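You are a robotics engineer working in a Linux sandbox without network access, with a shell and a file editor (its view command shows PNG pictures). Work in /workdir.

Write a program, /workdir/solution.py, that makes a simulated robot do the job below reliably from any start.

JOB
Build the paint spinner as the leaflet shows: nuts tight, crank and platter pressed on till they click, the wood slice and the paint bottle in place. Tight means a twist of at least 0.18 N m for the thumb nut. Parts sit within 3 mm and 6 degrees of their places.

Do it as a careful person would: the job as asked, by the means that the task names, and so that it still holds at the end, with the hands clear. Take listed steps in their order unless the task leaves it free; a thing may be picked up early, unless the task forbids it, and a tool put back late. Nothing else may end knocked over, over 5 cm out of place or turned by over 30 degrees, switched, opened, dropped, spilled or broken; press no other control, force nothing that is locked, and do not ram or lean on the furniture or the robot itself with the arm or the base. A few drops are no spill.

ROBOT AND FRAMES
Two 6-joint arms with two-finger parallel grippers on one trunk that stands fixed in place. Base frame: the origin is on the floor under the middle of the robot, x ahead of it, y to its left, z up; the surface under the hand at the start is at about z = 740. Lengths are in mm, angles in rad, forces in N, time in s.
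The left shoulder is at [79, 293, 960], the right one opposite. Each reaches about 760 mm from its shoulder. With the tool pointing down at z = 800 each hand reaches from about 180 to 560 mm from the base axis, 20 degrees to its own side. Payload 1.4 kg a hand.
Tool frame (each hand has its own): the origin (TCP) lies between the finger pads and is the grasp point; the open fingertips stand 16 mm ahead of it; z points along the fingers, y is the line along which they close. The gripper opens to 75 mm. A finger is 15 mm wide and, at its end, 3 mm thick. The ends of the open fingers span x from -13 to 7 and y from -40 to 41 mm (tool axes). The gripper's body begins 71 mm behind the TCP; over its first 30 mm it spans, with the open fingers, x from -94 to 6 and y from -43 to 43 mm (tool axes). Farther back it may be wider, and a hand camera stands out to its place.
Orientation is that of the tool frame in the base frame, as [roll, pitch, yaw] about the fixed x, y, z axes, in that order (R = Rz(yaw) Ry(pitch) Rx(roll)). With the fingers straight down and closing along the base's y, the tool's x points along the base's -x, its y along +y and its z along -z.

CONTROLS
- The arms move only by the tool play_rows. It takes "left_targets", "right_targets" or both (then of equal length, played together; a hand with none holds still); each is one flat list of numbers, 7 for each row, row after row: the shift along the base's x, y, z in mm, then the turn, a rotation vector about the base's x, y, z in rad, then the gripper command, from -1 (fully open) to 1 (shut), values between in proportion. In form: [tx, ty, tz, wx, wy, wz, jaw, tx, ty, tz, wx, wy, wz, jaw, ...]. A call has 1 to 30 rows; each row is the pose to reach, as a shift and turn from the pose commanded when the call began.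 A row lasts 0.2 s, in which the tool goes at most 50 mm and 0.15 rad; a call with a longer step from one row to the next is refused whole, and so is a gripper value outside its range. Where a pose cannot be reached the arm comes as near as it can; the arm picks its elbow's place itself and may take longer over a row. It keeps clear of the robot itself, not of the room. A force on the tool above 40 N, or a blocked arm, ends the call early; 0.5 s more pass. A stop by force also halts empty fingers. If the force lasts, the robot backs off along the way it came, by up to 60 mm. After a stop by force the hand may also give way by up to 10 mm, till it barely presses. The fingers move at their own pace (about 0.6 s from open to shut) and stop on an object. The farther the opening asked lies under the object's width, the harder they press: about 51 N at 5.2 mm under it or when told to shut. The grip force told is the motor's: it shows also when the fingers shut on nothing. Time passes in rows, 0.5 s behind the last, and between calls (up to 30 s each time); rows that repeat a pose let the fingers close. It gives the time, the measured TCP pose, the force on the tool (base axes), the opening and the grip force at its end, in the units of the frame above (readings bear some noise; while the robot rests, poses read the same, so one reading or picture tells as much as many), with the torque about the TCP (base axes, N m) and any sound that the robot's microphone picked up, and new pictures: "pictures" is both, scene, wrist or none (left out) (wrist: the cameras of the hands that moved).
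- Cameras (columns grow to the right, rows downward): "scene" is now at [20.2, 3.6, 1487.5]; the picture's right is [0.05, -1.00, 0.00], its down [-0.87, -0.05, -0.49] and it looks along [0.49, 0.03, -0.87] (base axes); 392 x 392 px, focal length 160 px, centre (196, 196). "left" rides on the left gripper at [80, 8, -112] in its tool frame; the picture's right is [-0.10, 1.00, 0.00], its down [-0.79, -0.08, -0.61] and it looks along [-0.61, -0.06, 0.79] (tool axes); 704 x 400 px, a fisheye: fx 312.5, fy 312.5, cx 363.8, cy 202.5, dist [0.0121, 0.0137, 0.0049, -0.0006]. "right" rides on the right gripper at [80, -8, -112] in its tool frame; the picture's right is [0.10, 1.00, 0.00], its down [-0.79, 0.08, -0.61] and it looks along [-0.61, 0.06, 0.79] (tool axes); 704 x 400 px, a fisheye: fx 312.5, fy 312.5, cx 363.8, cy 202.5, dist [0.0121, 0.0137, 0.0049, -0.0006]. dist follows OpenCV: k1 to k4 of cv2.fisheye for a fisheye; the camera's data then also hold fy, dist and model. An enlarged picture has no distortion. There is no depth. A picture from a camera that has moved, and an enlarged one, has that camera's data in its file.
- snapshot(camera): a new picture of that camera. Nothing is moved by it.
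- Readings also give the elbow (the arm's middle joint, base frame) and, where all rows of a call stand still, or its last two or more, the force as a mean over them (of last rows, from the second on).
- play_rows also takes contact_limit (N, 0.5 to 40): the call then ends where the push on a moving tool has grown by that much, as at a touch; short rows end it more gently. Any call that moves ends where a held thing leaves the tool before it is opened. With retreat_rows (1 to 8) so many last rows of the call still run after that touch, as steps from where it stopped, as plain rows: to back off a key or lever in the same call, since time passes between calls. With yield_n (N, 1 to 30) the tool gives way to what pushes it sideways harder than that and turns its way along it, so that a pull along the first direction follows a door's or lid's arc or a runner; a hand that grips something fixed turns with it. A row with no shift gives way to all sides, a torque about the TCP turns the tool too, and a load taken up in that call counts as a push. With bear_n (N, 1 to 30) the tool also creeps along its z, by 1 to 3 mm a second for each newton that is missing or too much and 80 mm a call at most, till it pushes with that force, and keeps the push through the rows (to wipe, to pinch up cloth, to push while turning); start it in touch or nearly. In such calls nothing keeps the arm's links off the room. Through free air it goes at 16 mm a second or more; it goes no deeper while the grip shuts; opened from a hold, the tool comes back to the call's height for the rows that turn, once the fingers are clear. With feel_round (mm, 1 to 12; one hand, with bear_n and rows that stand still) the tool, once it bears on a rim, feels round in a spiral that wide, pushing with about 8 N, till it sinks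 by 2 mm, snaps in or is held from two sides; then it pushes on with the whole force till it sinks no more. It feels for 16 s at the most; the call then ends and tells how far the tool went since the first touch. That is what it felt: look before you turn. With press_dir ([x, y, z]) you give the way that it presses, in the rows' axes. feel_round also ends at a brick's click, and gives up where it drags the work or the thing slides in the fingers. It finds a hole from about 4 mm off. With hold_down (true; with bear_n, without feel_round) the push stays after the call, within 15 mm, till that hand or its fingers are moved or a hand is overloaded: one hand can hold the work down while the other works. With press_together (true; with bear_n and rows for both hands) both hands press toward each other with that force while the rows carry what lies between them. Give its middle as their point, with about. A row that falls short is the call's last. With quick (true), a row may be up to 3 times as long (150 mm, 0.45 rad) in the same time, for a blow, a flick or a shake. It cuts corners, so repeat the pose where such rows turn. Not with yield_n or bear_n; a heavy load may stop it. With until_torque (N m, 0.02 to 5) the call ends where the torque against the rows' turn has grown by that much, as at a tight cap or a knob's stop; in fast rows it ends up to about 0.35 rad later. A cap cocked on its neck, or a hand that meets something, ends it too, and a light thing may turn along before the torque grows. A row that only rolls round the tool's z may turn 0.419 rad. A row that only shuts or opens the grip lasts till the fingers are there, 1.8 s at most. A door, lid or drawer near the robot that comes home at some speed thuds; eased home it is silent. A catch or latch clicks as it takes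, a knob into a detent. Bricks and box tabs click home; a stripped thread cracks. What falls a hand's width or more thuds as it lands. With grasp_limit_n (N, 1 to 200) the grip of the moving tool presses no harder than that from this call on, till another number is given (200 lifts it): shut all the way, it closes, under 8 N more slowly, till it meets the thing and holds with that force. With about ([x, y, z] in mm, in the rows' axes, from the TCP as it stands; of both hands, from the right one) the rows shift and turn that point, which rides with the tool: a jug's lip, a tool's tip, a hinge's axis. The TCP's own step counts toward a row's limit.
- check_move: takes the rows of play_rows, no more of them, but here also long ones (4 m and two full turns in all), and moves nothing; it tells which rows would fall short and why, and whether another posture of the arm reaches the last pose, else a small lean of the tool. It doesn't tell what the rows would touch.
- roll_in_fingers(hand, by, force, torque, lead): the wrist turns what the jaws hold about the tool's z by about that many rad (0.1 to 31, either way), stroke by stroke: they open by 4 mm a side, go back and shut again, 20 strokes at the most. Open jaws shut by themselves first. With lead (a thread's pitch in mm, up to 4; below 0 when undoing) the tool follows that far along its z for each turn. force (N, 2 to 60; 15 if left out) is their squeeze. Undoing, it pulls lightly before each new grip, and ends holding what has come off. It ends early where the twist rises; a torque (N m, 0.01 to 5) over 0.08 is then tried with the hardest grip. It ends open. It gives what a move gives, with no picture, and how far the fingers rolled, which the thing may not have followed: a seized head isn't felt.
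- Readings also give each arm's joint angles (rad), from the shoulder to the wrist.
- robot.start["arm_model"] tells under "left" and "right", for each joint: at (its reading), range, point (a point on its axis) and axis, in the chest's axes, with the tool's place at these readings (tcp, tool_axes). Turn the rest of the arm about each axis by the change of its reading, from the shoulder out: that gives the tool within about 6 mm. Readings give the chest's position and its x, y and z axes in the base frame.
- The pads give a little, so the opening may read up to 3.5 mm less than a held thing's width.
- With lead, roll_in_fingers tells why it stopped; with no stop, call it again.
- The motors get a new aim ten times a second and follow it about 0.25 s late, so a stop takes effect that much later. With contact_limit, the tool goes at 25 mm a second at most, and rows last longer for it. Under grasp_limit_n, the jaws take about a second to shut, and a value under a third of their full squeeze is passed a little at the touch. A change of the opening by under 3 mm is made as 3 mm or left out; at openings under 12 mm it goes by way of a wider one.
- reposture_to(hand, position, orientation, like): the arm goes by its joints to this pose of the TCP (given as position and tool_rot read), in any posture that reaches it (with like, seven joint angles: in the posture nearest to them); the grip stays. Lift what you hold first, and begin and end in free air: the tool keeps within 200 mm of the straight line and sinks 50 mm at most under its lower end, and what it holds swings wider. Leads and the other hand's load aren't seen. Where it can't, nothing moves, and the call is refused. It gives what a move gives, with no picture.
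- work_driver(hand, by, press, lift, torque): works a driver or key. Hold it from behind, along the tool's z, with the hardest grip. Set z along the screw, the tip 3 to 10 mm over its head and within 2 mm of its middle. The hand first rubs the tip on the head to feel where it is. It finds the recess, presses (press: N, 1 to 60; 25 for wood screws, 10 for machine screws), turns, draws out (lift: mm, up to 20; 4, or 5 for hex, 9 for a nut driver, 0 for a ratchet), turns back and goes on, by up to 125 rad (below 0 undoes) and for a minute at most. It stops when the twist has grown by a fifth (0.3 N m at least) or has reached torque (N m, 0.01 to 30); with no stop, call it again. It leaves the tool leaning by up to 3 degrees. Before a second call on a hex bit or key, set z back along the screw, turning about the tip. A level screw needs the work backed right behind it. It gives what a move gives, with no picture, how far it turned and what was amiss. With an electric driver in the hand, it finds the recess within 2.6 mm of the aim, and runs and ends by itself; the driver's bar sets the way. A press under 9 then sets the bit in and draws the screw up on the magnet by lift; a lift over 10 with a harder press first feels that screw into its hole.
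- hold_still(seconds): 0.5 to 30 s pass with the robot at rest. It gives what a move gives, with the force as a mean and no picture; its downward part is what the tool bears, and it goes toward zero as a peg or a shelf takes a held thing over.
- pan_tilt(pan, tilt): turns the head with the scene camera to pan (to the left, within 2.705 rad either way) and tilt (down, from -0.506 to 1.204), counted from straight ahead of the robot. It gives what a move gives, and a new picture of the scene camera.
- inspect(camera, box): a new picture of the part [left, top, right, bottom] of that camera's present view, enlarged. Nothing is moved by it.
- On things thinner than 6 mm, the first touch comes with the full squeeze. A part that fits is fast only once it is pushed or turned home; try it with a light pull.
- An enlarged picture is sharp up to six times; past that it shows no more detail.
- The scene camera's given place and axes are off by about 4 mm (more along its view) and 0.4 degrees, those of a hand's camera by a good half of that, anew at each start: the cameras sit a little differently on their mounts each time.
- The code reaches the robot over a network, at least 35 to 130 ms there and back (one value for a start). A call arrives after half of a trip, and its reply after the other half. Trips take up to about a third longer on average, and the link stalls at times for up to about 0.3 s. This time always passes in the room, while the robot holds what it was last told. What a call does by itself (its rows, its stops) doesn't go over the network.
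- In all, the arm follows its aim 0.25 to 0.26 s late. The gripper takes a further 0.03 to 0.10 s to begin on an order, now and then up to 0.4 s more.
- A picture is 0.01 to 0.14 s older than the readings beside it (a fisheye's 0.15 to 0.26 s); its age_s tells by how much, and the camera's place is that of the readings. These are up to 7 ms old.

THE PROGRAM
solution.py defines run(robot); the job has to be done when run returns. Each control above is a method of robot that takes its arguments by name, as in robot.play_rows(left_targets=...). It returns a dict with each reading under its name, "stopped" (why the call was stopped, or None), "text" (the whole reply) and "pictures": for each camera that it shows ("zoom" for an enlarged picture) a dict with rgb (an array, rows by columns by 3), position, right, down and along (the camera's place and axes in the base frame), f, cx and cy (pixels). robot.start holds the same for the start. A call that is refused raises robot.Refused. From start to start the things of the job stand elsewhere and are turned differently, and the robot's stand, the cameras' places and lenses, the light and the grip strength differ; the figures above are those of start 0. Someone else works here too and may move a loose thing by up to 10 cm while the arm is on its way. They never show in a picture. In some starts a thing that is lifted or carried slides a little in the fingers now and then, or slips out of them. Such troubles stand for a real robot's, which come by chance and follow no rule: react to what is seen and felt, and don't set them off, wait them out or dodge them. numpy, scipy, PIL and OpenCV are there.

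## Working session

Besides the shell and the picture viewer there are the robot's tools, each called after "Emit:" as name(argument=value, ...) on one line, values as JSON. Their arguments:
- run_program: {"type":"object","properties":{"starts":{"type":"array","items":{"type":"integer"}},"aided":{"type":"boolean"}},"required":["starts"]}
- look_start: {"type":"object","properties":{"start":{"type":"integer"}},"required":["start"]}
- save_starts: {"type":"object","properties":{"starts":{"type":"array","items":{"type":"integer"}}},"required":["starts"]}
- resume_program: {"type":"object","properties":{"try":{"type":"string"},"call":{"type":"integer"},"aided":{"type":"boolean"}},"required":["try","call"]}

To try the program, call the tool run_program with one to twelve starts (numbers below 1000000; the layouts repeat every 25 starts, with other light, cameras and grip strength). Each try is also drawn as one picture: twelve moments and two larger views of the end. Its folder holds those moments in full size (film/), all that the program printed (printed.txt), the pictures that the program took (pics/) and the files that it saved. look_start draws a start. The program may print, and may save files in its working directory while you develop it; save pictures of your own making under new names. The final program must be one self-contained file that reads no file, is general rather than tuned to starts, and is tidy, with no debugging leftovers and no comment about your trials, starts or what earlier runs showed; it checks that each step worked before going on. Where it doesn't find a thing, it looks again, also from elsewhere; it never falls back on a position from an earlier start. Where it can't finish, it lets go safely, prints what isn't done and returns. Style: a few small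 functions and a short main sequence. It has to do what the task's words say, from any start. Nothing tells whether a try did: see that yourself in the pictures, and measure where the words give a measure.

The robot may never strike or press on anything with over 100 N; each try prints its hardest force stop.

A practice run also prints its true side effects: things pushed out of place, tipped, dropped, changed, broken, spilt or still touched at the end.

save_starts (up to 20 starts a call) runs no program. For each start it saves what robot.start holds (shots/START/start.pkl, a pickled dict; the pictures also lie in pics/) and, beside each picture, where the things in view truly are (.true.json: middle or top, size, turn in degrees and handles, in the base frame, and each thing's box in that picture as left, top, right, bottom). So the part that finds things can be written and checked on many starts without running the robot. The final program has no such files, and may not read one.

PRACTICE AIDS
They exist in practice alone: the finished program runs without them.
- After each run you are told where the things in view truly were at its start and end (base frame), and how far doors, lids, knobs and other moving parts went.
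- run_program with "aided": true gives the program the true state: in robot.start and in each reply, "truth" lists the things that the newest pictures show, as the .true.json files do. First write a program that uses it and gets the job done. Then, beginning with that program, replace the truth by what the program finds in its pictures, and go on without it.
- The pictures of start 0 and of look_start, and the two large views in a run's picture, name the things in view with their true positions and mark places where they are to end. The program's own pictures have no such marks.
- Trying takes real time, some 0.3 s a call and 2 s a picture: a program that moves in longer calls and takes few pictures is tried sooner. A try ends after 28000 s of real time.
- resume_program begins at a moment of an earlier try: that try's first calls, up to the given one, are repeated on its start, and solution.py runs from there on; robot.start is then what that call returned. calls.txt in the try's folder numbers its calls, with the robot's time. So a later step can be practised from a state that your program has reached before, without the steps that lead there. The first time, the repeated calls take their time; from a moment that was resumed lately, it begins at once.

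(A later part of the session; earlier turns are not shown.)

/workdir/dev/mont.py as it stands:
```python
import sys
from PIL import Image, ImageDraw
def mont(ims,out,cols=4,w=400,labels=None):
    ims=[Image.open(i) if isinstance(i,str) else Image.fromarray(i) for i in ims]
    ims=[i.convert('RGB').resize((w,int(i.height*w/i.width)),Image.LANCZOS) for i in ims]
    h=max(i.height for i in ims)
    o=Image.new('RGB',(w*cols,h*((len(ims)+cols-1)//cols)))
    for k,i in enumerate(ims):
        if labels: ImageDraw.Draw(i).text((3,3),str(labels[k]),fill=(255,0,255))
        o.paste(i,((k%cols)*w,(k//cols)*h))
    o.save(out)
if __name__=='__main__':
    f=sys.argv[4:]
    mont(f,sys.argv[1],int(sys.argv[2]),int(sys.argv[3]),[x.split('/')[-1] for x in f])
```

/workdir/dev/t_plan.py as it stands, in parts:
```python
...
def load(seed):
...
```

```bash
cd /workdir; awk '/CARRY thumb nut/{f=1} f' runs/020_start149/notes.txt | grep -v "stroke\|turn\|settle" | awk '/CHECKPOINT 10/{f=1} f' | cut -c1-170 | head -100
```

```text
 764 CHECKPOINT 10 resume call 764
 764 WORK thumb nut left 0.00 0.81
 767   fix 767 ((360), 370) [-6.   6.2  1.8] [-1.2 -1.4 -0.2]
 768   see base [-0.1 -0.4 -0.1] -0.03 ev0.62 0.67
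 768  SEATED thumb nut [-0.1 -0.1  5.7] 0.20 -0.04 0.71
 788   fix 788 ((334), 341) [-5.7  6.5  1.3] [-1.2 -1.4 -0.2]
 789   see base [ 1.   0.1 -0.4] -0.11 ev0.49 0.60
 789  SEATED thumb nut [-0.3 -0.1  4.6] 0.25 -7.65 0.71
 808   fix 808 ((329), 342) [-5.7  6.8  1.3] [-1.2 -1.5 -0.1]
 809   see base [ 0.3  0.  -0.2] -0.00 ev0.51 0.61
 809  SEATED thumb nut [-0.2  0.   3.5] 0.62 -10.95 0.70
 826   fix 826 ((324), 335) [-5.4  6.5  1.1] [-1.1 -1.6 -0.2]
 827   see base [ 0.5  0.3 -0.1] -0.19 ev0.51 0.59
 827  SEATED thumb nut [-0.2 -0.1  2.3] 0.67 -0.93 0.67
 846   fix 846 ((326), 332) [-5.9  6.3  1.2] [-1.1 -1.5 -0.2]
 847   see base [ 0.4  0.3 -0.1] 0.01 ev0.49 0.59
 847  SEATED thumb nut [-0.3  0.   0.9] 0.68 -11.79 0.70
 871   fix 871 ((314), 321) [-5.2  6.2  1.1] [-1.1 -1.4 -0.2]
 872   see base [0.7 0.2 0.1] -0.34 ev0.50 0.59
 872  SEATED thumb nut [-0.2 -0.1 -0.1] 0.72 9.37 0.70
 877   TEXT stopped in row 7 (left hand): the torque grew by the amount asked; the commanded pose is now the measured one
 886   fix 886 ((313), 318) [-5.6  6.5  1.2] [-1.  -1.4 -0.1]
 887   see base [-2.   1.2  0.1] -2.40 ev0.47 0.62
 887  SEATED thumb nut [-0.2  0.  -0.4] 0.64 10.27 0.67
 889 CHECKPOINT 10 resume call 889
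 889 CARRY thumb nut right 12.00 True [ 525.2 -349.7] [468.4 -87.9] 2.88
 894   fix 894 ((313), 322) [ 2.4 17.2  0.8] [ 0.4 -5.1  2.4]
 895   see thumb nut [0.4 0.2 0. ] -0.00 ev0.73 0.83
 902   fix 902 ((329), 338) [ 2.3 16.6  1.1] [ 0.6 -4.9  2.4]
 903   see thumb nut [-0.1  0.  -0.1] -0.40 ev0.72 0.80
 908  width 23.20 57.70 [-3.0, -1.0, 0.3]
 910   fix 910 ((384), 398) [ 1.7 16.8  1. ] [ 0.5 -4.9  2.4]
 911   see thumb nut [-6.5 -0.8 -0. ] 9.46 ev0.13 0.36
 911 SETBACK the thumb nut is not where it was
 911 RETRY 2
 926 survey 8 [470.4  33.7] -93.43
 926 CARRY thumb nut right 0.00 True [ 514.3 -346.9] [468.1 -88.4] 2.66
 929   fix 929 ((289), 298) [ 1.5 17.6  0.5] [ 0.7 -4.9  2.5]
 930   see thumb nut [ 0.5 -0.2  0.2] -2.33 ev0.65 0.87
 937   fix 937 ((376), 390) [ 2.9 19.6  0.6] [ 0.6 -5.1  2.7]
 938   see thumb nut [-0.2  0.1  0.1] -0.01 ev0.67 0.85
 943  width 23.00 56.90 [-1.3, 0.1, 0.7]
 945   fix 945 ((356), 371) [ 2.5 20.7  0.6] [ 0.6 -5.2  2.7]
 946   see thumb nut [-0.3 -2.4 -0.1] 2.90 ev0.55 0.75
 946  picked [-11.5  -0.1   2.3] [-0.2  0.4 -3. ]
 949   fix 949 ((329), 335) [-3.6 17.4  0.5] [ 0.7 -5.7  2.5]
 950   grasp [-0.5  0.3 -0.2] [-1.1 -1.5 -0.9] 0.88 23.00
 950   see base [-0.   0.1  0. ] -0.08 ev0.57 0.72
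 950  hover [-21.    7.7  18.9] [6.1 3.5 0.6]
 956   fix 956 ((356), 370) [-3.9 16.6  0.3] [ 0.6 -5.5  2.5]
 957   grasp [ 0.2  0.  -0.4] [-0.1  0.1 -0.4] 0.89 23.00
 957   see base [ 0.  -0.   0.1] 0.01 ev0.59 0.71
 957  hover [-10.5   5.5   9.3] [1.2 0.  0.6]
 963   fix 963 ((371), 381) [-3.9 16.   0.4] [ 0.6 -5.5  2.4]
 964   grasp [-0.  0.  0.] [-0.  -0.  -0.1] 0.89 23.00
 964   see base [-0.  -0.   0.1] 0.02 ev0.58 0.72
 964  hover [-10.5   3.8   8.7] [ 0.4 -0.1  0.1]
 970   fix 970 ((372), 385) [-3.7 16.3  0.1] [ 0.6 -5.5  2.5]
 971   grasp [-0. -0.  0.] [-0. -0. -0.] 0.89 23.00
 971   see base [ 0.1  0.  -0.1] -0.01 ev0.59 0.71
 971  hover [-11.    5.4   7.6] [0.  0.2 0.2]
 976   sink [-13.5  -0.5   2.9] [-3.3, -0.9, 0.9]
 977   sink [-14.6  -1.1  -5.5] [1.6, 1.1, 3.5]
 981   fix 981 ((345), 351) [-3.7 15.4 -0.7] [ 0.7 -5.6  2.4]
 982   see base [ 0.1  0.2 -0.2] 0.08 ev0.63 0.73
 982  SEATED thumb nut [0.  0.  4.7] 0.61 -13.19 0.00
 982 SETBACK the thumb nut does not sit well
 982 RETRY 3
 996 survey 7 [470.4  33.7] -93.40
 996 WORK point to push on right 0.00 1.14
1000   fix 1000 ((308), 325) [-3.6 15.6 -0.2] [ 0.6 -5.3  2.4]
1001   see base [0.1 0.3 0.1] -0.22 ev0.50 0.68
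1001  SEATED thumb nut [-0.1  0.1  4.8] 1.22 -8.22 0.02
1001 SETBACK no thumb nut is to be seen
1001 RETRY 4
1016 survey 7 [470.4  33.7] -93.41
1016 WORK point to push on right 0.00 1.13
1020   fix 1020 ((361), 369) [-7.3 13.6 -1.2] [ 0.4 -5.4  2.4]
1021   see base [ 1.3 -0.   0.3] 0.47 ev0.64 0.66
1021  SEATED thumb nut [ 0.1  0.  12.7] 1.58 -1.66 0.02
1021 SETBACK no thumb nut is to be seen
1021 RETRY 5
1036 survey 7 [473.9  34.4] -92.25
1036 WORK point to push on right 0.00 1.36
1040   fix 1040 ((344), 357) [-2.8 14.9 -0.1] [ 0.7 -5.3  2.4]
1041   see base [-0.1 -0.   0.1] 0.05 ev0.54 0.63
1041  SEATED thumb nut [ 0.  -0.3  7.6] 1.09 -5.94 0.00
1041 SETBACK no thumb nut is to be seen
1041 RETRY 6
1056 survey 7 [461.7  30.7] -97.93
1056 WORK point to push on right 0.00 0.89
1060   fix 1060 ((335), 352) [-3.8 15.2  1.1] [ 0.6 -5.5  2.5]
1061   see base [-0.1  0.   0.2] 0.22 ev0.52 0.72
1061  SEATED thumb nut [0.  0.1 4.3] 2.16 -9.52 0.00
1061 SETBACK no thumb nut is to be seen
1061 RETRY 7
1075 survey 7 [461.7  30.8] -97.93
1075 WORK point to push on right 0.00 0.89
1079   fix 1079 ((338), 350) [-4.  15.4  1.4] [ 0.6 -5.6  2.5]
1080   see base [-0.1  0.   0.2] 0.21 ev0.56 0.73
```

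```bash
cd /workdir; awk '$1>=889 && $1<=977' runs/020_start149/notes.txt | grep "settle\|TEXT" | cut -c1-170; cat > dev/jl.py <<'E'
exec(open('dev/lib.py').read())
run,side,a,b=sys.argv[1],sys.argv[2],int(sys.argv[3]),int(sys.argv[4])
L=pickle.load(open(run+'/log.pkl','rb'))[0]
for i in range(a,min(b+1,len(L))):
    e=L[i]; r=e[2]
    if e[0]=='play_rows' and side+'_targets' in e[1]:
        t=np.reshape(e[1][side+'_targets'],(-1,7))
        print(i,len(t),t[-1,:3].round(0),'pos',r[side+'_position'],'j',np.round(r[side+'_joint angles'],2),'F',r[side+'_contact_force'],'w',r[side+'_width'])
E
python3 dev/jl.py runs/020_start149 right 889 977; python3 -c "
import pickle
s=pickle.load(open('shots/0/start.pkl','rb'))
for j in s['arm_model']['right']['joints'] if 'joints' in s['arm_model']['right'] else s['arm_model']['right']: print(j)
"
```

```text
 896   settle [ 31.2  16.  -39.3] [-1.9 -8.4  9.2] [ 3.3 -3.9 20. ] [-5.9  5.1  4.2]
 897   settle [13.6  6.8 -9. ] [-1.3 -2.3  1.4] [ 20.    7.  -11.9] [-6.9 -1.7 11.8]
 898   settle [11.5  3.5  0.4] [-0.9 -0.7  0.6] [ 20.    9.6 -16.5] [-7.4 -3.1 12.3]
 899   settle [15.9  3.3  0.4] [-0.7 -1.3  0.7] [ 20.   10.3 -16.4] [-7.6 -3.3 12.5]
 904   settle [ 8.6  2.1 -9.3] [-0.4  1.   0.3] [ 20.   11.  -16.3] [-7.7 -3.7 12.6]
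 905   settle [11.9  2.6 -2.9] [-0.2  0.2  0.5] [ 20.   11.4 -20. ] [-7.8 -3.5 12.7]
 906   settle [11.1  2.3 -3.2] [-0.   0.3  0.4] [ 20.   11.9 -20. ] [-7.9 -3.5 12.8]
 907   settle [12.   1.5 -1.8] [-0.1 -0.2  0.3] [ 20.   12.4 -20. ] [-7.9 -3.4 12.9]
 931   settle [13.6  0.  -0.5] [ 0.9 11.1 -1.1] [ 20.   12.7 -20. ] [-7.9 -3.4 12.9]
 932   settle [11.6  1.  -2.5] [1.9 2.4 0.1] [ 20.   12.7 -20. ] [-7.7  5.9 12.6]
 933   settle [11.6  0.7 -3. ] [ 0.9  1.1 -0.1] [ 20.   12.9 -20. ] [-6.7  7.3 12.6]
 934   settle [11.9 -0.3 -1.9] [ 0.8  0.4 -0.1] [ 20.  13. -20.] [-6.5  7.6 12.6]
 939   settle [12.8 -0.2 -2.2] [1.  0.  0.1] [ 20.  13. -20.] [-6.3  7.7 12.6]
 940   settle [10.6 -0.2 -5.1] [0.8 0.7 0.1] [ 20.   12.9 -20. ] [-6.1  7.7 12.6]
 941   settle [11.6 -0.2 -3.3] [ 0.6 -0.   0.1] [ 20.   12.9 -20. ] [-6.   7.8 12.6]
 942   settle [11.   0.1 -3.4] [0.4 0.2 0.1] [ 20.   12.8 -20. ] [-5.8  7.8 12.7]
 951   settle [12.8  0.6 -0.4] [-2.9 -6.   0.3] [ 20.   12.8 -20. ] [-5.8  7.9 12.7]
 952   settle [12.7  0.5  0.6] [-1.8 -1.1  0.3] [ 20.   12.9 -20. ] [-7.7  3.2 12.7]
 953   settle [13.7  0.9  0.8] [-0.7 -0.8 -0. ] [ 20.   13.1 -19.9] [-8.7  2.8 12.8]
 954   settle [11.3  0.1 -2.1] [-0.8 -0.2 -0.3] [ 20.   13.2 -19.7] [-8.8  2.7 12.8]
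 958   settle [13.   1.9  0.6] [-0.3 -0.6  0.2] [ 20.   13.3 -20. ] [-9.   2.6 12.7]
 959   settle [10.1  0.3 -2.6] [-0.7  0.2  0. ] [ 20.   13.6 -19.9] [-9.   2.5 12.8]
 960   settle [11.3  1.3 -2.2] [-0.5 -0.  -0. ] [ 20.   13.7 -20. ] [-9.2  2.5 12.8]
 961   settle [11.1  1.5 -1.5] [-0.4 -0.1 -0. ] [ 20.  14. -20.] [-9.3  2.5 12.8]
 965   settle [11.8  0.6 -0.9] [-0.4 -0.1 -0.1] [ 20.   14.3 -20. ] [-9.3  2.5 12.8]
 966   settle [10.8  0.9 -1.6] [-0.1  0.2 -0.2] [ 20.   14.4 -20. ] [-9.4  2.5 12.8]
 967   settle [11.3  0.5 -1.5] [-0.1  0.1 -0.1] [ 20.   14.6 -20. ] [-9.4  2.5 12.7]
 968   settle [12.5  0.6 -0.6] [ 0.  -0.1 -0.1] [ 20.   14.7 -20. ] [-9.5  2.5 12.7]
 972   settle [10.9 -1.  -1.3] [-0.   0.1 -0.1] [ 20.   14.8 -20. ] [-9.5  2.5 12.7]
 973   settle [11.9 -0.2  0.4] [ 0.1 -0.1 -0.1] [ 20.   14.6 -20. ] [-9.5  2.5 12.7]
 974   settle [11.5 -0.5 -0. ] [ 0.  -0.  -0.1] [ 20.   14.6 -19.9] [-9.4  2.5 12.6]
 975   settle [11.4 -0.4 -0.3] [ 0.  -0.  -0.1] [ 20.   14.5 -19.9] [-9.4  2.5 12.6]
891 12 [180. 124. -80.] pos [398.1, -423.4, 847.5] j [-0.3   0.69  0.    1.44  1.14  1.5  -0.66] F [-3.2, 2.3, -0.3] w 39.8
892 11 [ 124.   80. -102.] pos [500.4, -361.2, 819.5] j [-0.04  1.19  0.    0.66  1.52  1.61 -1.05] F [3.9, -0.4, -0.2] w 39.8
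896 3 [-2. -9.  4.] pos [492.1, -366.4, 817.0] j [-0.04  1.13  0.    0.79  1.45  1.63 -1.06] F [0.9, 0.0, -0.7] w 39.8
897 10 [ 17.  14. -32.] pos [509.6, -357.5, 786.1] j [-0.01  1.06  0.    1.02  1.16  1.66 -1.15] F [2.1, -0.9, -0.6] w 39.8
898 4 [  1.   3. -12.] pos [511.7, -354.3, 776.6] j [ 0.    1.05  0.    1.09  1.09  1.66 -1.16] F [1.5, -0.2, -0.1] w 39.8
899 4 [-3.  1.  0.] pos [507.2, -354.1, 776.6] j [ 0.    1.04  0.    1.1   1.09  1.66 -1.15] F [-1.1, -1.7, -0.3] w 39.8
900 4 [  2.   1. -12.] pos [512.7, -352.6, 772.0] j [ 0.01  1.04  0.    1.13  1.03  1.67 -1.15] F [-3.0, -0.2, 0.2] w 39.8
904 3 [ -2.   0. -13.] pos [515.4, -352.8, 762.9] j [ 0.01  1.05  0.    1.13  1.    1.67 -1.15] F [-0.4, -0.9, 0.5] w 39.8
905 4 [ 0.  0. -2.] pos [512.0, -353.4, 756.4] j [ 0.01  1.07  0.    1.14  1.    1.68 -1.14] F [-3.0, -0.8, 0.6] w 39.8
906 4 [ 0.  0. -0.] pos [512.8, -353.1, 756.7] j [ 0.01  1.07  0.    1.13  1.    1.68 -1.14] F [-2.8, -0.4, 0.6] w 39.8
907 3 [ 0.  0. -0.] pos [511.8, -352.3, 755.3] j [ 0.01  1.08  0.    1.13  1.01  1.68 -1.14] F [-4.2, -0.1, 1.1] w 39.8
908 3 [0. 0. 0.] pos [512.0, -352.3, 755.5] j [ 0.01  1.08  0.    1.13  1.01  1.68 -1.14] F [-3.0, -1.0, 0.3] w 23.2
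912 3 [0. 0. 0.] pos [512.1, -352.2, 755.5] j [ 0.01  1.08  0.    1.13  1.01  1.68 -1.14] F [-1.3, -0.8, 0.9] w 37.3
913 6 [-7. -1. 53.] pos [500.0, -352.6, 797.6] j [ 0.01  0.96  0.    1.17  1.09  1.68 -1.15] F [0.2, 0.2, -0.5] w 37.3
914 12 [-169. -102.  107.] pos [335.3, -454.0, 910.1] j [-0.5   0.3   0.    1.75  1.06  1.45 -0.56] F [3.0, -1.0, 0.6] w 37.3
915 11 [-134.  -98.   55.] pos [201.0, -550.0, 962.9] j [-1.18  0.04  0.    1.85  1.06  1.29 -0.24] F [0.0, 0.5, -0.4] w 37.3
927 20 [ 300.  205. -181.] pos [504.0, -348.5, 792.7] j [-0.16  0.82  0.    1.42  0.71  1.46  0.15] F [-0.7, 0.1, 0.3] w 40.2
931 3 [ 1. -4. -7.] pos [504.9, -349.4, 785.4] j [-0.17  0.83  0.    1.44  0.67  1.47  0.18] F [0.3, 0.3, 0.5] w 40.2
932 4 [3. 2. 4.] pos [507.0, -350.3, 786.3] j [-0.15  0.98  0.    1.16  0.95  1.51  0.21] F [-4.8, 0.2, 0.4] w 40.2
933 3 [-0. -1.  0.] pos [507.1, -350.0, 787.0] j [-0.16  1.01  0.    1.1   1.    1.5   0.21] F [-3.0, 1.4, 0.7] w 40.2
934 3 [0. 1. 0.] pos [506.7, -349.0, 785.8] j [-0.16  1.02  0.    1.08  1.02  1.5   0.21] F [-1.7, -0.4, -0.1] w 40.2
935 4 [ -0.  -1. -12.] pos [506.8, -349.2, 775.1] j [-0.16  1.04  0.    1.09  0.99  1.5   0.21] F [-1.5, -0.4, -0.2] w 40.2
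939 3 [ -5.  -0. -15.] pos [504.2, -350.0, 763.2] j [-0.16  1.05  0.    1.12  0.96  1.5   0.21] F [-0.6, -0.1, 0.0] w 40.2
940 4 [ 3. -1.  4.] pos [506.4, -350.0, 766.2] j [-0.16  1.04  0.    1.12  0.96  1.49  0.21] F [-1.9, 0.7, 1.1] w 40.2
941 3 [-0. -0. -0.] pos [505.4, -350.0, 764.3] j [-0.16  1.06  0.    1.1   0.97  1.49  0.21] F [-1.9, 0.6, -0.3] w 40.2
942 4 [ 0. -0.  0.] pos [506.0, -350.3, 764.5] j [-0.16  1.06  0.    1.1   0.97  1.49  0.21] F [0.5, 0.8, 0.5] w 40.2
943 3 [0. 0. 0.] pos [506.0, -349.9, 764.4] j [-0.16  1.06  0.    1.1   0.97  1.48  0.21] F [-1.3, 0.1, 0.7] w 23.0
947 15 [-70. 254.  82.] pos [435.0, -96.2, 845.0] j [0.42 0.96 0.   0.99 1.26 1.39 0.06] F [-2.9, -1.6, -0.1] w 23.0
951 4 [  8.   5. -11.] pos [442.3, -92.8, 833.0] j [0.42 1.02 0.   0.92 1.28 1.4  0.08] F [-3.1, -1.6, -0.6] w 23.0
952 4 [1. 0. 7.] pos [442.0, -92.8, 831.3] j [0.44 0.93 0.   1.08 1.14 1.46 0.1 ] F [2.4, 0.4, 0.2] w 23.0
953 4 [-1. -0. -7.] pos [440.9, -93.2, 830.7] j [0.45 0.93 0.   1.08 1.14 1.48 0.1 ] F [-1.8, -0.8, -0.3] w 23.0
954 4 [ 1. -2.  0.] pos [443.2, -92.4, 833.6] j [0.45 0.92 0.   1.07 1.14 1.48 0.1 ] F [-1.8, -1.0, -0.7] w 23.0
958 3 [ 0.  1. -0.] pos [441.9, -93.9, 830.7] j [0.45 0.92 0.   1.08 1.14 1.49 0.11] F [-1.0, -0.4, -0.7] w 23.0
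959 4 [ 0. -0.  0.] pos [444.8, -92.3, 833.9] j [0.45 0.92 0.   1.08 1.13 1.49 0.11] F [-1.7, -0.9, -0.8] w 23.0
960 3 [ 0.  0. -0.] pos [443.6, -93.3, 833.4] j [0.45 0.92 0.   1.08 1.14 1.49 0.11] F [-3.4, -1.1, -0.3] w 23.0
961 3 [ 0.  0. -0.] pos [443.8, -93.5, 832.7] j [0.45 0.92 0.   1.08 1.14 1.49 0.11] F [-2.6, -1.8, 0.0] w 23.0
965 3 [-0.  1.  0.] pos [442.9, -92.1, 832.1] j [0.46 0.92 0.   1.08 1.14 1.49 0.11] F [-1.6, -0.7, -0.8] w 23.0
966 3 [0. 0. 0.] pos [443.9, -92.4, 832.7] j [0.46 0.92 0.   1.07 1.14 1.5  0.11] F [-2.5, -1.3, -0.3] w 23.0
967 3 [0. 0. 0.] pos [443.3, -92.0, 832.6] j [0.46 0.93 0.   1.07 1.14 1.5  0.11] F [-2.7, -2.0, -0.4] w 23.0
968 3 [-0.  0.  0.] pos [442.1, -92.1, 831.7] j [0.46 0.93 0.   1.07 1.14 1.5  0.12] F [-2.2, -1.5, 0.1] w 23.0
972 4 [-0. -0.  0.] pos [443.6, -90.9, 832.5] j [0.46 0.93 0.   1.06 1.14 1.5  0.12] F [-3.9, -1.4, 0.0] w 23.0
973 3 [-0. -0.  0.] pos [442.6, -91.7, 830.8] j [0.46 0.93 0.   1.07 1.14 1.5  0.12] F [-3.3, -2.0, -1.0] w 23.0
974 3 [ 0. -0.  0.] pos [443.0, -91.4, 831.2] j [0.46 0.93 0.   1.07 1.14 1.5  0.12] F [-2.6, -1.5, -0.7] w 23.0
975 3 [ 0. -0. -0.] pos [443.1, -91.5, 831.5] j [0.46 0.93 0.   1.07 1.14 1.5  0.12] F [-3.5, -1.7, 0.6] w 23.0
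976 8 [  2.   1. -17.] pos [441.1, -92.3, 819.6] j [0.46 0.94 0.   1.11 1.1  1.5  0.12] F [-3.3, -0.9, 0.9] w 23.0
977 4 [ -5.  -2. -10.] pos [440.0, -92.8, 811.2] j [0.46 0.94 0.   1.12 1.08 1.5  0.12] F [1.6, 1.1, 3.5] w 23.0
at
range
point
axis
slides
tcp
tool_axes
```

```bash
cd /workdir; for r in runs/020_*; do echo $r; python3 - $r <<'E'
import sys,re
n=0
for l in open(sys.argv[1]+'/notes.txt'):
    if 'settle' in l:
        v=[float(x) for x in re.findall(r'-?\d+\.?\d*',l.split('settle')[1])]
        if max(map(abs,v[:3]))>12 or max(map(abs,v[3:6]))>3.5:
            n+=1
            if n<5: print('  ',l.rstrip())
print('  count',n)
E
done
```

```text
runs/020_start126
  count 0
runs/020_start127
     56   settle [ 0.8 -0.9 13.8] [-0.1 -0.2  0.1] [ 0.5 -0.3  0.6] [-0.  -0.1  0. ]
  count 1
runs/020_start129
     77   settle [ 2.8  2.2 12.5] [ 0.5 -0.8  0.1] [0. 0. 0.] [0. 0. 0.]
  count 1
runs/020_start130
     57   settle [ 3.4 -1.3 14.7] [-0.2 -0.9 -0.2] [0. 0. 0.] [0. 0. 0.]
   1010   settle [  8.  158.3 -74.9] [-0.9  0.7 20.4] [0. 0. 0.] [0. 0. 0.]
   1012   settle [ -3.6 132.  -59. ] [-1.2  2.   3. ] [  3.7  20.  -20. ] [-0.2  0.1 17.7]
   1014   settle [ -2.2 131.1 -58.4] [-0.7  1.   1.1] [  3.  20. -20.] [-0.6  1.3 19.6]
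  count 25
runs/020_start133
     55   settle [ 5.  -1.9 13. ] [-0.4 -1.3 -0.2] [0. 0. 0.] [0. 0. 0.]
  count 1
runs/020_start136
  count 0
runs/020_start139
   1156   settle [ 12.4 -11.1  11.3] [-3.3 -3.7  0.2] [-10.3   8.5 -20. ] [ 2.9  3.2 -0.1]
   1184   settle [11.3 -9.3 23.4] [-3.4 -3.6  0.2] [-10.3   8.5 -20. ] [ 2.9  3.2 -0.1]
  count 2
runs/020_start142
     86   settle [ 1.8  0.9 13.6] [ 0.2 -0.5 -0.1] [ 0.4  0.  -0.2] [ 0.  -0.   0.1]
  count 1
runs/020_start147
    235   settle [ -8.2  -7.6 -16.8] [-1.7  2.  -0.1] [1.2 0.9 1.7] [ 0.2 -0.3 -0.1]
    236   settle [ 4.   3.6 12.4] [ 0.9 -1.2  0.3] [-2.7 -2.4 -9.9] [-0.6  0.8 -0.1]
  count 2
runs/020_start149
    464   settle [-12.6 -10.8  -3.3] [-3.1  3.2  0.2] [0.4 0.1 2.9] [ 0.  -0.3 -0.1]
    699   settle [ 0.6 -2.3 26.2] [-0.1 -1.2  3. ] [ 1.1 -0.2  8.3] [-5.4  7.4  0.4]
    700   settle [ 0.9 -2.7 24.7] [-0.  -0.6  1.3] [ 1.2 -0.6 20. ] [-5.4  7.1  2.4]
    701   settle [ 0.3 -2.  24.7] [-0.2 -0.7  1.2] [ 1.4 -1.2 20. ] [-5.4  6.9  2.9]
  count 19
```

```bash
cd /workdir; awk '$1>=440 && $1<=480' runs/020_start149/notes.txt | cut -c1-150; python3 dev/jl.py runs/020_start149 left 455 470;  python3 dev/jl.py runs/020_start149 right 455 470; awk '$1>=560 && $1<=764' runs/020_start149/notes.txt | grep -v "  fix\|see base" | cut -c1-150 | head -90
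```

```text
 440   grasp [-0.3 -0.   5.8] [ 0.2 -0.7  0.2] 0.72 40.90
 440   see base [0.1 0.1 0.1] 0.01 ev0.60 0.77
 440  hover [-4.9  3.9 17.2] [ 0.5  1.3 -0.3]
 441   settle [-0.6  1.3  5. ] [ 0.  -0.3  0.1] [1.4 1.2 1.7] [ 0.3 -0.3 -0.1]
 442   settle [-2.5 -1.3 -3.3] [-0.4  0.3  0. ] [1.3 1.4 2.7] [ 0.3 -0.4 -0.1]
 443   settle [-0.3 -0.5  1.2] [-0.1  0.1 -0.1] [0.8 1.1 2. ] [ 0.2 -0.3 -0.1]
 445   fix 445 ((359), 368) [-4.1 15.1 -1.7] [ 1.2 -5.3  2.5]
 446   grasp [ 0.2 -0.  -0.2] [ 0.1 -0.   0. ] 0.78 40.90
 446   see base [ 0.  -0.  -0.1] -0.07 ev0.61 0.77
 446  hover [0.8 0.7 5.3] [ 0.1  0.1 -0. ]
 447   sink [ 0.2  0.3 20.1] [0.1, 0.1, 1.7]
 448   sink [ 0.1 -0.2 14.4] [0.8, 1.4, 4.6]
 449   sink [ 0.1 -0.2 13.9] [2.8, 1.5, 8.6]
 451   circled [ 1.  -0.4 15.2] [3.8, 3.6, 3.3]
 455   fix 455 ((348), 367) [-4.9 15.3 -0.4] [ 1.  -5.4  2.6]
 456   grasp [-1.5  0.3  2.1] [ 0.4 -5.9 -0.2] 0.60 40.90
 456   see base [-0.  -0.   0.2] 0.09 ev0.66 0.79
 456  hover [-4.7  1.3 22.8] [1.2 6.5 0.2]
 457   settle [-1.1 -2.4 -0.3] [-0.4  0.1  0.2] [0.8 1.1 2. ] [ 0.2 -0.3 -0.1]
 458   settle [1.  0.3 4.1] [ 0.1 -0.4 -0.1] [0.5 0.7 2. ] [ 0.1 -0.3 -0.1]
 459   settle [-2.7 -2.6 -8.6] [-0.8  0.8 -0. ] [0.8 0.7 2.8] [ 0.2 -0.4 -0.1]
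 460   settle [ 0.9 -0.3  8.7] [ 0.2 -0.3 -0.1] [ 0.2  0.2 -1.4] [-0.  -0.2 -0.1]
 462   fix 462 ((351), 371) [-5.8 14.3 -1.4] [ 0.8 -5.5  2.5]
 463   grasp [-0.3 -0.1 -0.6] [ 1.3 -1.7  0.5] 0.70 40.90
 463   see base [ 0.   0.2 -0.2] -0.05 ev0.70 0.80
 463  hover [ 0.4 -1.1 -2.7] [ 1.3  1.7 -0.4]
 464   settle [-12.6 -10.8  -3.3] [-3.1  3.2  0.2] [0.4 0.1 2.9] [ 0.  -0.3 -0.1]
 465   settle [2.3 1.3 6. ] [ 0.4 -0.3 -0.1] [-7.5 -6.1  2.3] [-2.   1.9 -0. ]
 466   settle [1.7 0.9 5.4] [ 0.2 -0.1 -0.1] [-7.  -5.8  4.2] [-1.9  1.8 -0.1]
 467   settle [1.6 2.  5.8] [ 0.3 -0.2 -0. ] [-6.7 -5.6  5.6] [-1.9  1.8 -0.1]
 469   fix 469 ((319), 331) [-5.9 14.4 -2.3] [ 0.7 -5.5  2.5]
 470   grasp [ 0.9 -0.1 -1.3] [-1.6 -0.2 -0.4] 0.76 40.90
 470   see base [-0.  -0.  -0.1] -0.02 ev0.61 0.75
 470  hover [ 6.6 -7.4  1.5] [-1.7 -0.1  0.3]
 471   settle [2.8 1.4 1.5] [ 0.2 -0.2 -0. ] [-6.4 -5.2  7.3] [-1.9  1.8 -0.1]
 472   settle [-3.3 -2.9 -1.3] [-0.7  1.2  0. ] [-5.8 -4.9  7.6] [-1.8  1.7 -0.1]
 473   settle [1.4 0.9 5. ] [ 0.1 -0.2 -0. ] [-6.5 -5.5  7.3] [-2.   2.1 -0.1]
 474   settle [-0.8 -1.3  1. ] [-0.5  0.5 -0.1] [-6.2 -5.3  8.3] [-1.9  2.1 -0.1]
 476   fix 476 ((328), 343) [-7.1 14.5 -2.2] [ 0.5 -5.5  2.6]
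 477   grasp [ 0.  -0.  -0.1] [-0.2 -0.  -0. ] 0.77 40.90
 477   see base [-0.   0.1 -0. ] 0.03 ev0.69 0.78
 477  hover [ 1.5 -3.6  4.6] [0.  0.3 0.2]
 478   settle [3.8 3.7 6.9] [ 0.8 -0.7  0. ] [-6.3 -5.6  8.5] [-2.   2.2 -0.1]
 479   settle [1.7 2.3 1.9] [ 0.1 -0.1  0.1] [-5.6 -4.9 11.3] [-1.9  2.  -0.1]
 480   settle [ 2.1  1.7 -1.8] [-0.   0.3 -0. ] [-5.2 -4.4 11.6] [-1.9  2.  -0.1]
457 4 [ -0.  -0. -15.] pos [434.1, -13.1, 833.1] j [ 0.71  1.19  0.    0.57  1.44  1.54 -0.77] F [-3.9, -3.8, -0.7] w 40.9
458 2 [2. 0. 7.] pos [431.9, -15.8, 828.7] j [ 0.71  1.18  0.    0.6   1.43  1.54 -0.78] F [-1.0, -0.8, -1.3] w 40.9
459 2 [1. 1. 5.] pos [435.7, -12.9, 841.4] j [ 0.71  1.17  0.    0.56  1.45  1.54 -0.77] F [-1.4, -0.4, -1.6] w 40.9
460 3 [ -4.  -4. -20.] pos [432.0, -15.3, 824.0] j [ 0.71  1.18  0.    0.62  1.41  1.54 -0.77] F [4.1, 4.1, 0.0] w 40.9
464 3 [-4. -2. 17.] pos [440.7, -7.7, 836.4] j [ 0.71  1.22  0.    0.5   1.46  1.54 -0.78] F [-3.3, -2.3, -0.3] w 40.9
465 3 [-8. -6. -1.] pos [425.5, -20.1, 826.9] j [ 0.71  1.21  0.    0.57  1.48  1.55 -0.78] F [4.3, 3.4, -1.1] w 40.9
466 3 [ 1.  0. -6.] pos [426.1, -19.7, 827.5] j [ 0.71  1.2   0.    0.57  1.48  1.55 -0.78] F [-3.9, -4.2, -0.6] w 40.9
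467 3 [ 0. -0.  9.] pos [426.2, -20.7, 827.1] j [ 0.71  1.21  0.    0.57  1.48  1.55 -0.78] F [4.3, 3.4, -2.2] w 40.9
 562   grasp [ 0.3 -0.  -0.4] [-0.2  1.7  0. ] 0.79 40.90
 562  hover [ 12.8 -11.4  22.3] [-1.  -2.8 -0.3]
 563   settle [ 3.6  4.1 -9. ] [ 0.6 -0.6  0.3] [3.2 0.5 7.9] [-3.9  5.2  0.2]
 564   settle [7.5 6.4 4.4] [ 1.8 -2.2  0.2] [3.9 1.3 3.3] [-3.7  5.1  0.3]
 565   settle [ 5.5  4.7 -0.2] [ 1.  -1.1  0. ] [7.2 3.6 4.1] [-2.8  3.9  0.3]
 566   settle [ 2.6  2.3 -0.3] [ 0.3 -0.4 -0. ] [8.6 4.5 4.1] [-2.7  3.6  0.3]
 569   grasp [-0.   0.   0.1] [ 0.  0. -0.] 0.78 40.90
 569  hover [ 2.1 -4.4  8.4] [-0.4 -0.4  0.1]
 570   settle [ 3.1  3.3 -0.9] [ 0.5 -0.6  0.1] [9.1 5.  4. ] [-2.6  3.5  0.3]
 571   settle [ 1.7  2.  -0.4] [ 0.3 -0.4 -0. ] [9.8 5.6 3.8] [-2.5  3.4  0.3]
 572   settle [0.9 0.  0.9] [ 0.1 -0.1 -0. ] [10.1  6.1  3.7] [-2.4  3.3  0.3]
 575   grasp [-0. -0. -0.] [ 0.1 -0.   0. ] 0.78 40.90
 575  hover [ 1.1 -1.2  5.6] [-0.1 -0.1 -0.1]
 576   settle [ 2.6  2.  -0. ] [ 0.4 -0.4 -0. ] [10.1  6.1  3.7] [-2.4  3.3  0.3]
 577   settle [3.  2.2 5.4] [ 0.7 -0.9  0.1] [10.6  6.4  3.7] [-2.4  3.2  0.3]
 578   settle [-1.9 -1.6 -7.3] [-0.6  0.7 -0. ] [11.2  6.9  5.1] [-2.2  3.   0.3]
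 579   settle [1.8 2.  6.9] [ 0.6 -0.5 -0. ] [10.9  6.6  2. ] [-2.3  3.2  0.3]
 582   grasp [-0.1  0.   0. ] [ 0.1 -0.6 -0. ] 0.76 40.90
 582  hover [ 3.  -2.3  0.2] [-0.3 -0.1 -0.1]
 583   settle [-3.  -2.   0.4] [-0.9  0.8 -0. ] [11.2  7.   4.7] [-2.2  3.1  0.3]
 584   settle [-7.  -5.   5.5] [-0.9  1.7  0.4] [10.6  6.6  4.8] [-2.4  3.3  0.3]
 585   settle [-4.5 -4.   1.3] [-1.  1.  0.] [7.8 5.6 6.3] [-2.6  4.1  0.4]
 586   settle [0.4 0.3 2.2] [-0.1 -0.   0. ] [6.9 4.8 6.5] [-2.8  4.3  0.4]
 587   sink [-2.4 -1.8 23.7] [3.6, 1.9, 1.8]
 588   peck [15.5 12.9 29.5] [-3.0, -2.9, -0.7]
 589   sink [ 2.7  1.  24.2] [4.1, 3.7, 2.3]
 590   peck [ 9.8  9.6 30.2] [3.9, 2.6, -2.2]
 591   sink [-2.7 -1.9 24.1] [3.2, 3.1, 1.4]
 592   sink [-2.8 -2.3 23.8] [-0.8, 0.1, 1.1]
 594   circled [ 7.3  6.2 15.2] [6.0, 5.4, -1.0]
 595   sink [ 8.8  9.  16.6] [3.2, 2.8, 3.9]
 597   circled [ 9.9  9.6 18. ] [-2.6, -3.0, 2.3]
 602   grasp [ 0.2  0.  -0.2] [-0.6  0.4 -0.1] 0.81 40.90
 602  hover [ 12.2 -17.1  17.2] [-0.8 -0.  -0.1]
 603   settle [-10.2  -9.4   0. ] [-2.5  2.5  0.5] [6.9 4.8 6.5] [-2.8  4.3  0.4]
 604   settle [2.5 1.8 2.1] [ 0.3 -0.4 -0.2] [ 1.3 -0.2  6.5] [-4.4  5.8  0.5]
 605   settle [-3.  -2.8 -4.1] [-0.9  1.2  0. ] [1.8 0.2 7. ] [-4.3  5.7  0.4]
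 606   settle [2.4 2.5 3.6] [ 0.4 -0.5  0.1] [ 1.2 -0.4  6.2] [-4.5  6.1  0.4]
 609   grasp [-0.  0. -0.] [-0. -0. -0.] 0.79 40.90
 609  hover [ 10.9 -12.2   3.3] [-0.5 -0.4 -0.2]
 610   settle [-3.1 -3.6  1.9] [-0.8  1.  -0.2] [1.7 0.1 6.9] [-4.4  6.   0.4]
 611   settle [1.  1.1 4.3] [ 0.1 -0.1  0.1] [ 1.  -0.6  7.3] [-4.6  6.3  0.4]
 612   settle [-1.5 -0.7  6.4] [-0.3  0.2  0. ] [ 1.2 -0.4  8.1] [-4.5  6.3  0.4]
 613   settle [-1.2 -1.   1.3] [-0.4  0.6 -0.1] [ 1.  -0.5 10.3] [-4.6  6.3  0.4]
 616   grasp [-0.  -0.1 -0. ] [ 0.5 -0.1  0. ] 0.78 40.90
 616  hover [ 4.7 -6.   7.8] [1.6 1.1 0.1]
 617   settle [5.4 4.6 3.9] [ 1.  -0.9 -0. ] [ 0.7 -0.7 10.6] [-4.7  6.4  0.4]
 618   settle [0.6 0.9 1.5] [-0.   0.3  0.1] [ 2.1  0.2 11.4] [-4.5  6.2  0.4]
 621   grasp [-0.   0.1  0. ] [-0.4 -0.5 -0. ] 0.79 40.90
 621  hover [  9.6 -11.2   5.7] [-0.2  0.4  0. ]
 622   settle [5.7 4.7 3.7] [ 0.9 -1.   0. ] [ 2.1  0.2 11.4] [-4.5  6.2  0.4]
 623   settle [-3.  -1.6 -3.8] [-1.   1.   0.1] [ 3.7  1.1 12.1] [-4.3  6.   0.4]
 624   settle [2.5 1.7 2.5] [ 0.4 -0.2  0.1] [ 3.1  0.8 11.4] [-4.5  6.3  0.4]
 625   settle [-6.7 -5.3 -7.9] [-1.8  2.1 -0.2] [ 3.6  1.1 11.9] [-4.4  6.2  0.5]
 626   sink [-2.2 -2.5 23.4] [-0.2, 0.0, 6.1]
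 627   peck [-17.7 -14.1  26.8] [3.5, 2.5, 0.6]
 628   sink [ 1.5  1.  23.8] [-5.1, -5.3, 0.5]
 629   peck [-7.9 -4.2 24.7] [3.4, 2.1, -1.0]
 630   sink [-1.8 -0.4 14.1] [-4.9, -4.7, 1.2]
 631   sink [4.9 4.4 9.2] [3.0, 3.4, 0.7]
 632   sink [5.1 4.2 0.2] [5.0, 4.8, 3.2]
 637  SEATED cover [ 0.5 -0.5 -0.1] 0.26 0.03 0.54
 638 CHECKPOINT 9 resume call 638
 638 CARRY thumb nut right 30.00 True [ 525.2 -349.7] [458.3 119.4] 6.20
 642   see thumb nut [0. 0. 0.] 0.00 ev0.00 0.00
 642 SETBACK the thumb nut is not where it was
 642 RETRY 2
 657 survey 7 [449.   -2.1] -91.93
 657 CARRY thumb nut right 0.00 False [ 260.5 -376.1] [300. -60.] 7.07
 661   see thumb nut [0. 0. 0.] 0.00 ev0.00 0.00
 661 SETBACK the thumb nut is not where it was
 661 RETRY 3
 676 survey 9 [470.3  31.7] -90.17
 676 CARRY thumb nut right 10.00 False [ 260.4 -376. ] [320. -60.] 7.16
 680   see thumb nut [-13.7  10.    0. ] 11.34 ev0.00 0.12
 680 SETBACK the thumb nut is not where it was
 680 RETRY 4
 694 survey 9 [470.3  31.8] -90.18
 694 CARRY thumb nut right 12.00 False [ 260.4 -376. ] [320. -60.] 7.22
 698   see thumb nut [0.5 0.2 0.3] 1.58 ev0.70 0.79
 699   settle [ 0.6 -2.3 26.2] [-0.1 -1.2  3. ] [ 1.1 -0.2  8.3] [-5.4  7.4  0.4]
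 700   settle [ 0.9 -2.7 24.7] [-0.  -0.6  1.3] [ 1.2 -0.6 20. ] [-5.4  7.1  2.4]
 701   settle [ 0.3 -2.  24.7] [-0.2 -0.7  1.2] [ 1.4 -1.2 20. ] [-5.4  6.9  2.9]
 702   settle [ 0.6 -1.9 24.6] [-0.3 -0.6  0.6] [ 1.5 -1.5 20. ] [-5.5  6.8  3.3]
 706   see thumb nut [-0.1 -0.   0.4] 0.45 ev0.78 0.81
 707   settle [ 2.9 -2.9  4.1] [-0.7 -1.9  0.9] [ 1.6 -1.9 20. ] [-5.5  6.7  3.4]
 708   settle [ 2.1 -2.3  4.2] [-0.4 -1.1  1. ] [ 2.2 -2.5 20. ] [-5.7  5.7  3.6]
 709   settle [ 2.3 -2.3  4.3] [-0.4 -0.7  0.9] [ 2.6 -3.  20. ] [-5.8  5.4  3.8]
 710   settle [ 1.  -2.4  3.8] [-0.3 -0.7  1. ] [ 3.1 -3.4 20. ] [-5.8  5.2  4. ]
 711  width 24.80 57.00 [4.1, 0.7, 22.4]
```

```bash
cd /workdir; python3 - <<'E'
import pickle,glob,collections,re
L=pickle.load(open('runs/020_start149/log.pkl','rb'))[0]
print(L[464][2]['text']); print(L[464][2].keys())
C=collections.Counter()
for r in sorted(glob.glob('runs/02*'))+sorted(glob.glob('runs/018*')):
    try: L=pickle.load(open(r+'/log.pkl','rb'))[0]
    except Exception as e: print(r,e); continue
    for e in L:
        if e[0]=='play_rows':
            for l in e[2].get('text','').split('\n'): C[re.sub(r'-?\d+\.?\d*','#',l)[:150]]+=1
for k,v in C.items(): print(v,k)
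s=pickle.load(open('shots/0/start.pkl','rb')); print(s['arm_model']['right']['range'])
E
```

```text
time_s: 642.7
left_position: [201.7, 533.5, 963.3]
left_tool_rot: [3.132, -0.018, -2.227]
left_contact_force: [-0.8, -0.5, -0.3]
left_moment: [0.01, 0.0, 0.0]
left_width: 31.7
left_gripper_force: 0.1
left_joint angles: [-1.005, 0.188, 0.0, 1.689, 1.281, 1.58, -0.091]
left_elbow: [96.9, 359.1, 1219.0]
right_position: [440.7, -7.7, 836.4]
right_tool_rot: [3.1, -0.005, -1.657]
right_contact_force: [-3.3, -2.3, -0.3]
right_moment: [0.2, -0.15, -0.01]
right_width: 40.9
right_gripper_force: 56.4
right_joint angles: [0.71, 1.215, 0.0, 0.497, 1.461, 1.545, -0.775]
right_elbow: [263.1, -126.0, 1052.1]
right joints allow a turn about the tool's z of: [0.0, -1.222]
chest position: [-0.1, -0.0, 960.0]
chest axes: [[1.0, 0.0, 0.0], [0.0, 1.0, 0.0], [0.0, 0.0, 1.0]]
head pan, tilt: [0.002, 0.998]
dict_keys(['stopped', 'text', 'time_s', 'left_position', 'left_tool_rot', 'left_contact_force', 'left_moment', 'left_width', 'left_gripper_force', 'left_joint angles', 'left_elbow', 'right_position', 'right_tool_rot', 'right_contact_force', 'right_moment', 'right_width', 'right_gripper_force', 'right_joint angles', 'right_elbow', "right joints allow a turn about the tool's z of", 'chest position', 'chest axes', 'head pan, tilt', 'pictures'])
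9462 time_s: #
9462 left_position: [#, #, #]
9462 left_tool_rot: [#, #, #]
9462 left_contact_force: [#, #, #]
1972 left_mean force: [#, #, #]
9462 left_moment: [#, #, #]
9462 left_width: #
9462 left_gripper_force: #
9462 left_joint angles: [#, #, #, #, #, #, #]
9462 left_elbow: [#, #, #]
9462 right_position: [#, #, #]
9462 right_tool_rot: [#, #, #]
9462 right_contact_force: [#, #, #]
1972 right_mean force: [#, #, #]
9462 right_moment: [#, #, #]
9462 right_width: #
9462 right_gripper_force: #
9462 right_joint angles: [#, #, #, #, #, #, #]
9462 right_elbow: [#, #, #]
5485 left joints allow a turn about the tool's z of: [#, #]
9462 chest position: [#, #, #]
9462 chest axes: [[#, #, #], [#, #, #], [#, #, #]]
9462 head pan, tilt: [#, #]
3977 right joints allow a turn about the tool's z of: [#, #]
17 stopped in row # (left hand): the torque grew by the amount asked; the commanded pose is now the measured one
16 stopped in row # (right hand): the torque grew by the amount asked; the commanded pose is now the measured one
23 heard: snap
6 right hand out of reach, approached as far as the arm can: row # (row #: the arm would meet the robot's body; short by # mm and # rad)
23 right hand out of reach, approached as far as the arm can: row # (row #: joint # at its end (# is at the shoulder); short by # mm and # rad)
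4 stopped in row # (left hand): the held thing left the tool; the commanded pose is now the measured one
28 stops so far: #, the hardest at # N
1 stopped in row # (left hand): the force on the tool passed its limit at # N (the readings are from after the stop); the commanded pose is now the meas
[[-2.58309, 3.01942], [-1.53589, 2.05949], [0.0, 0.0], [0.03491, 3.05433], [-1.53589, 1.53589], [0.03491, 3.10669], [-2.05949, 2.05949]]
```

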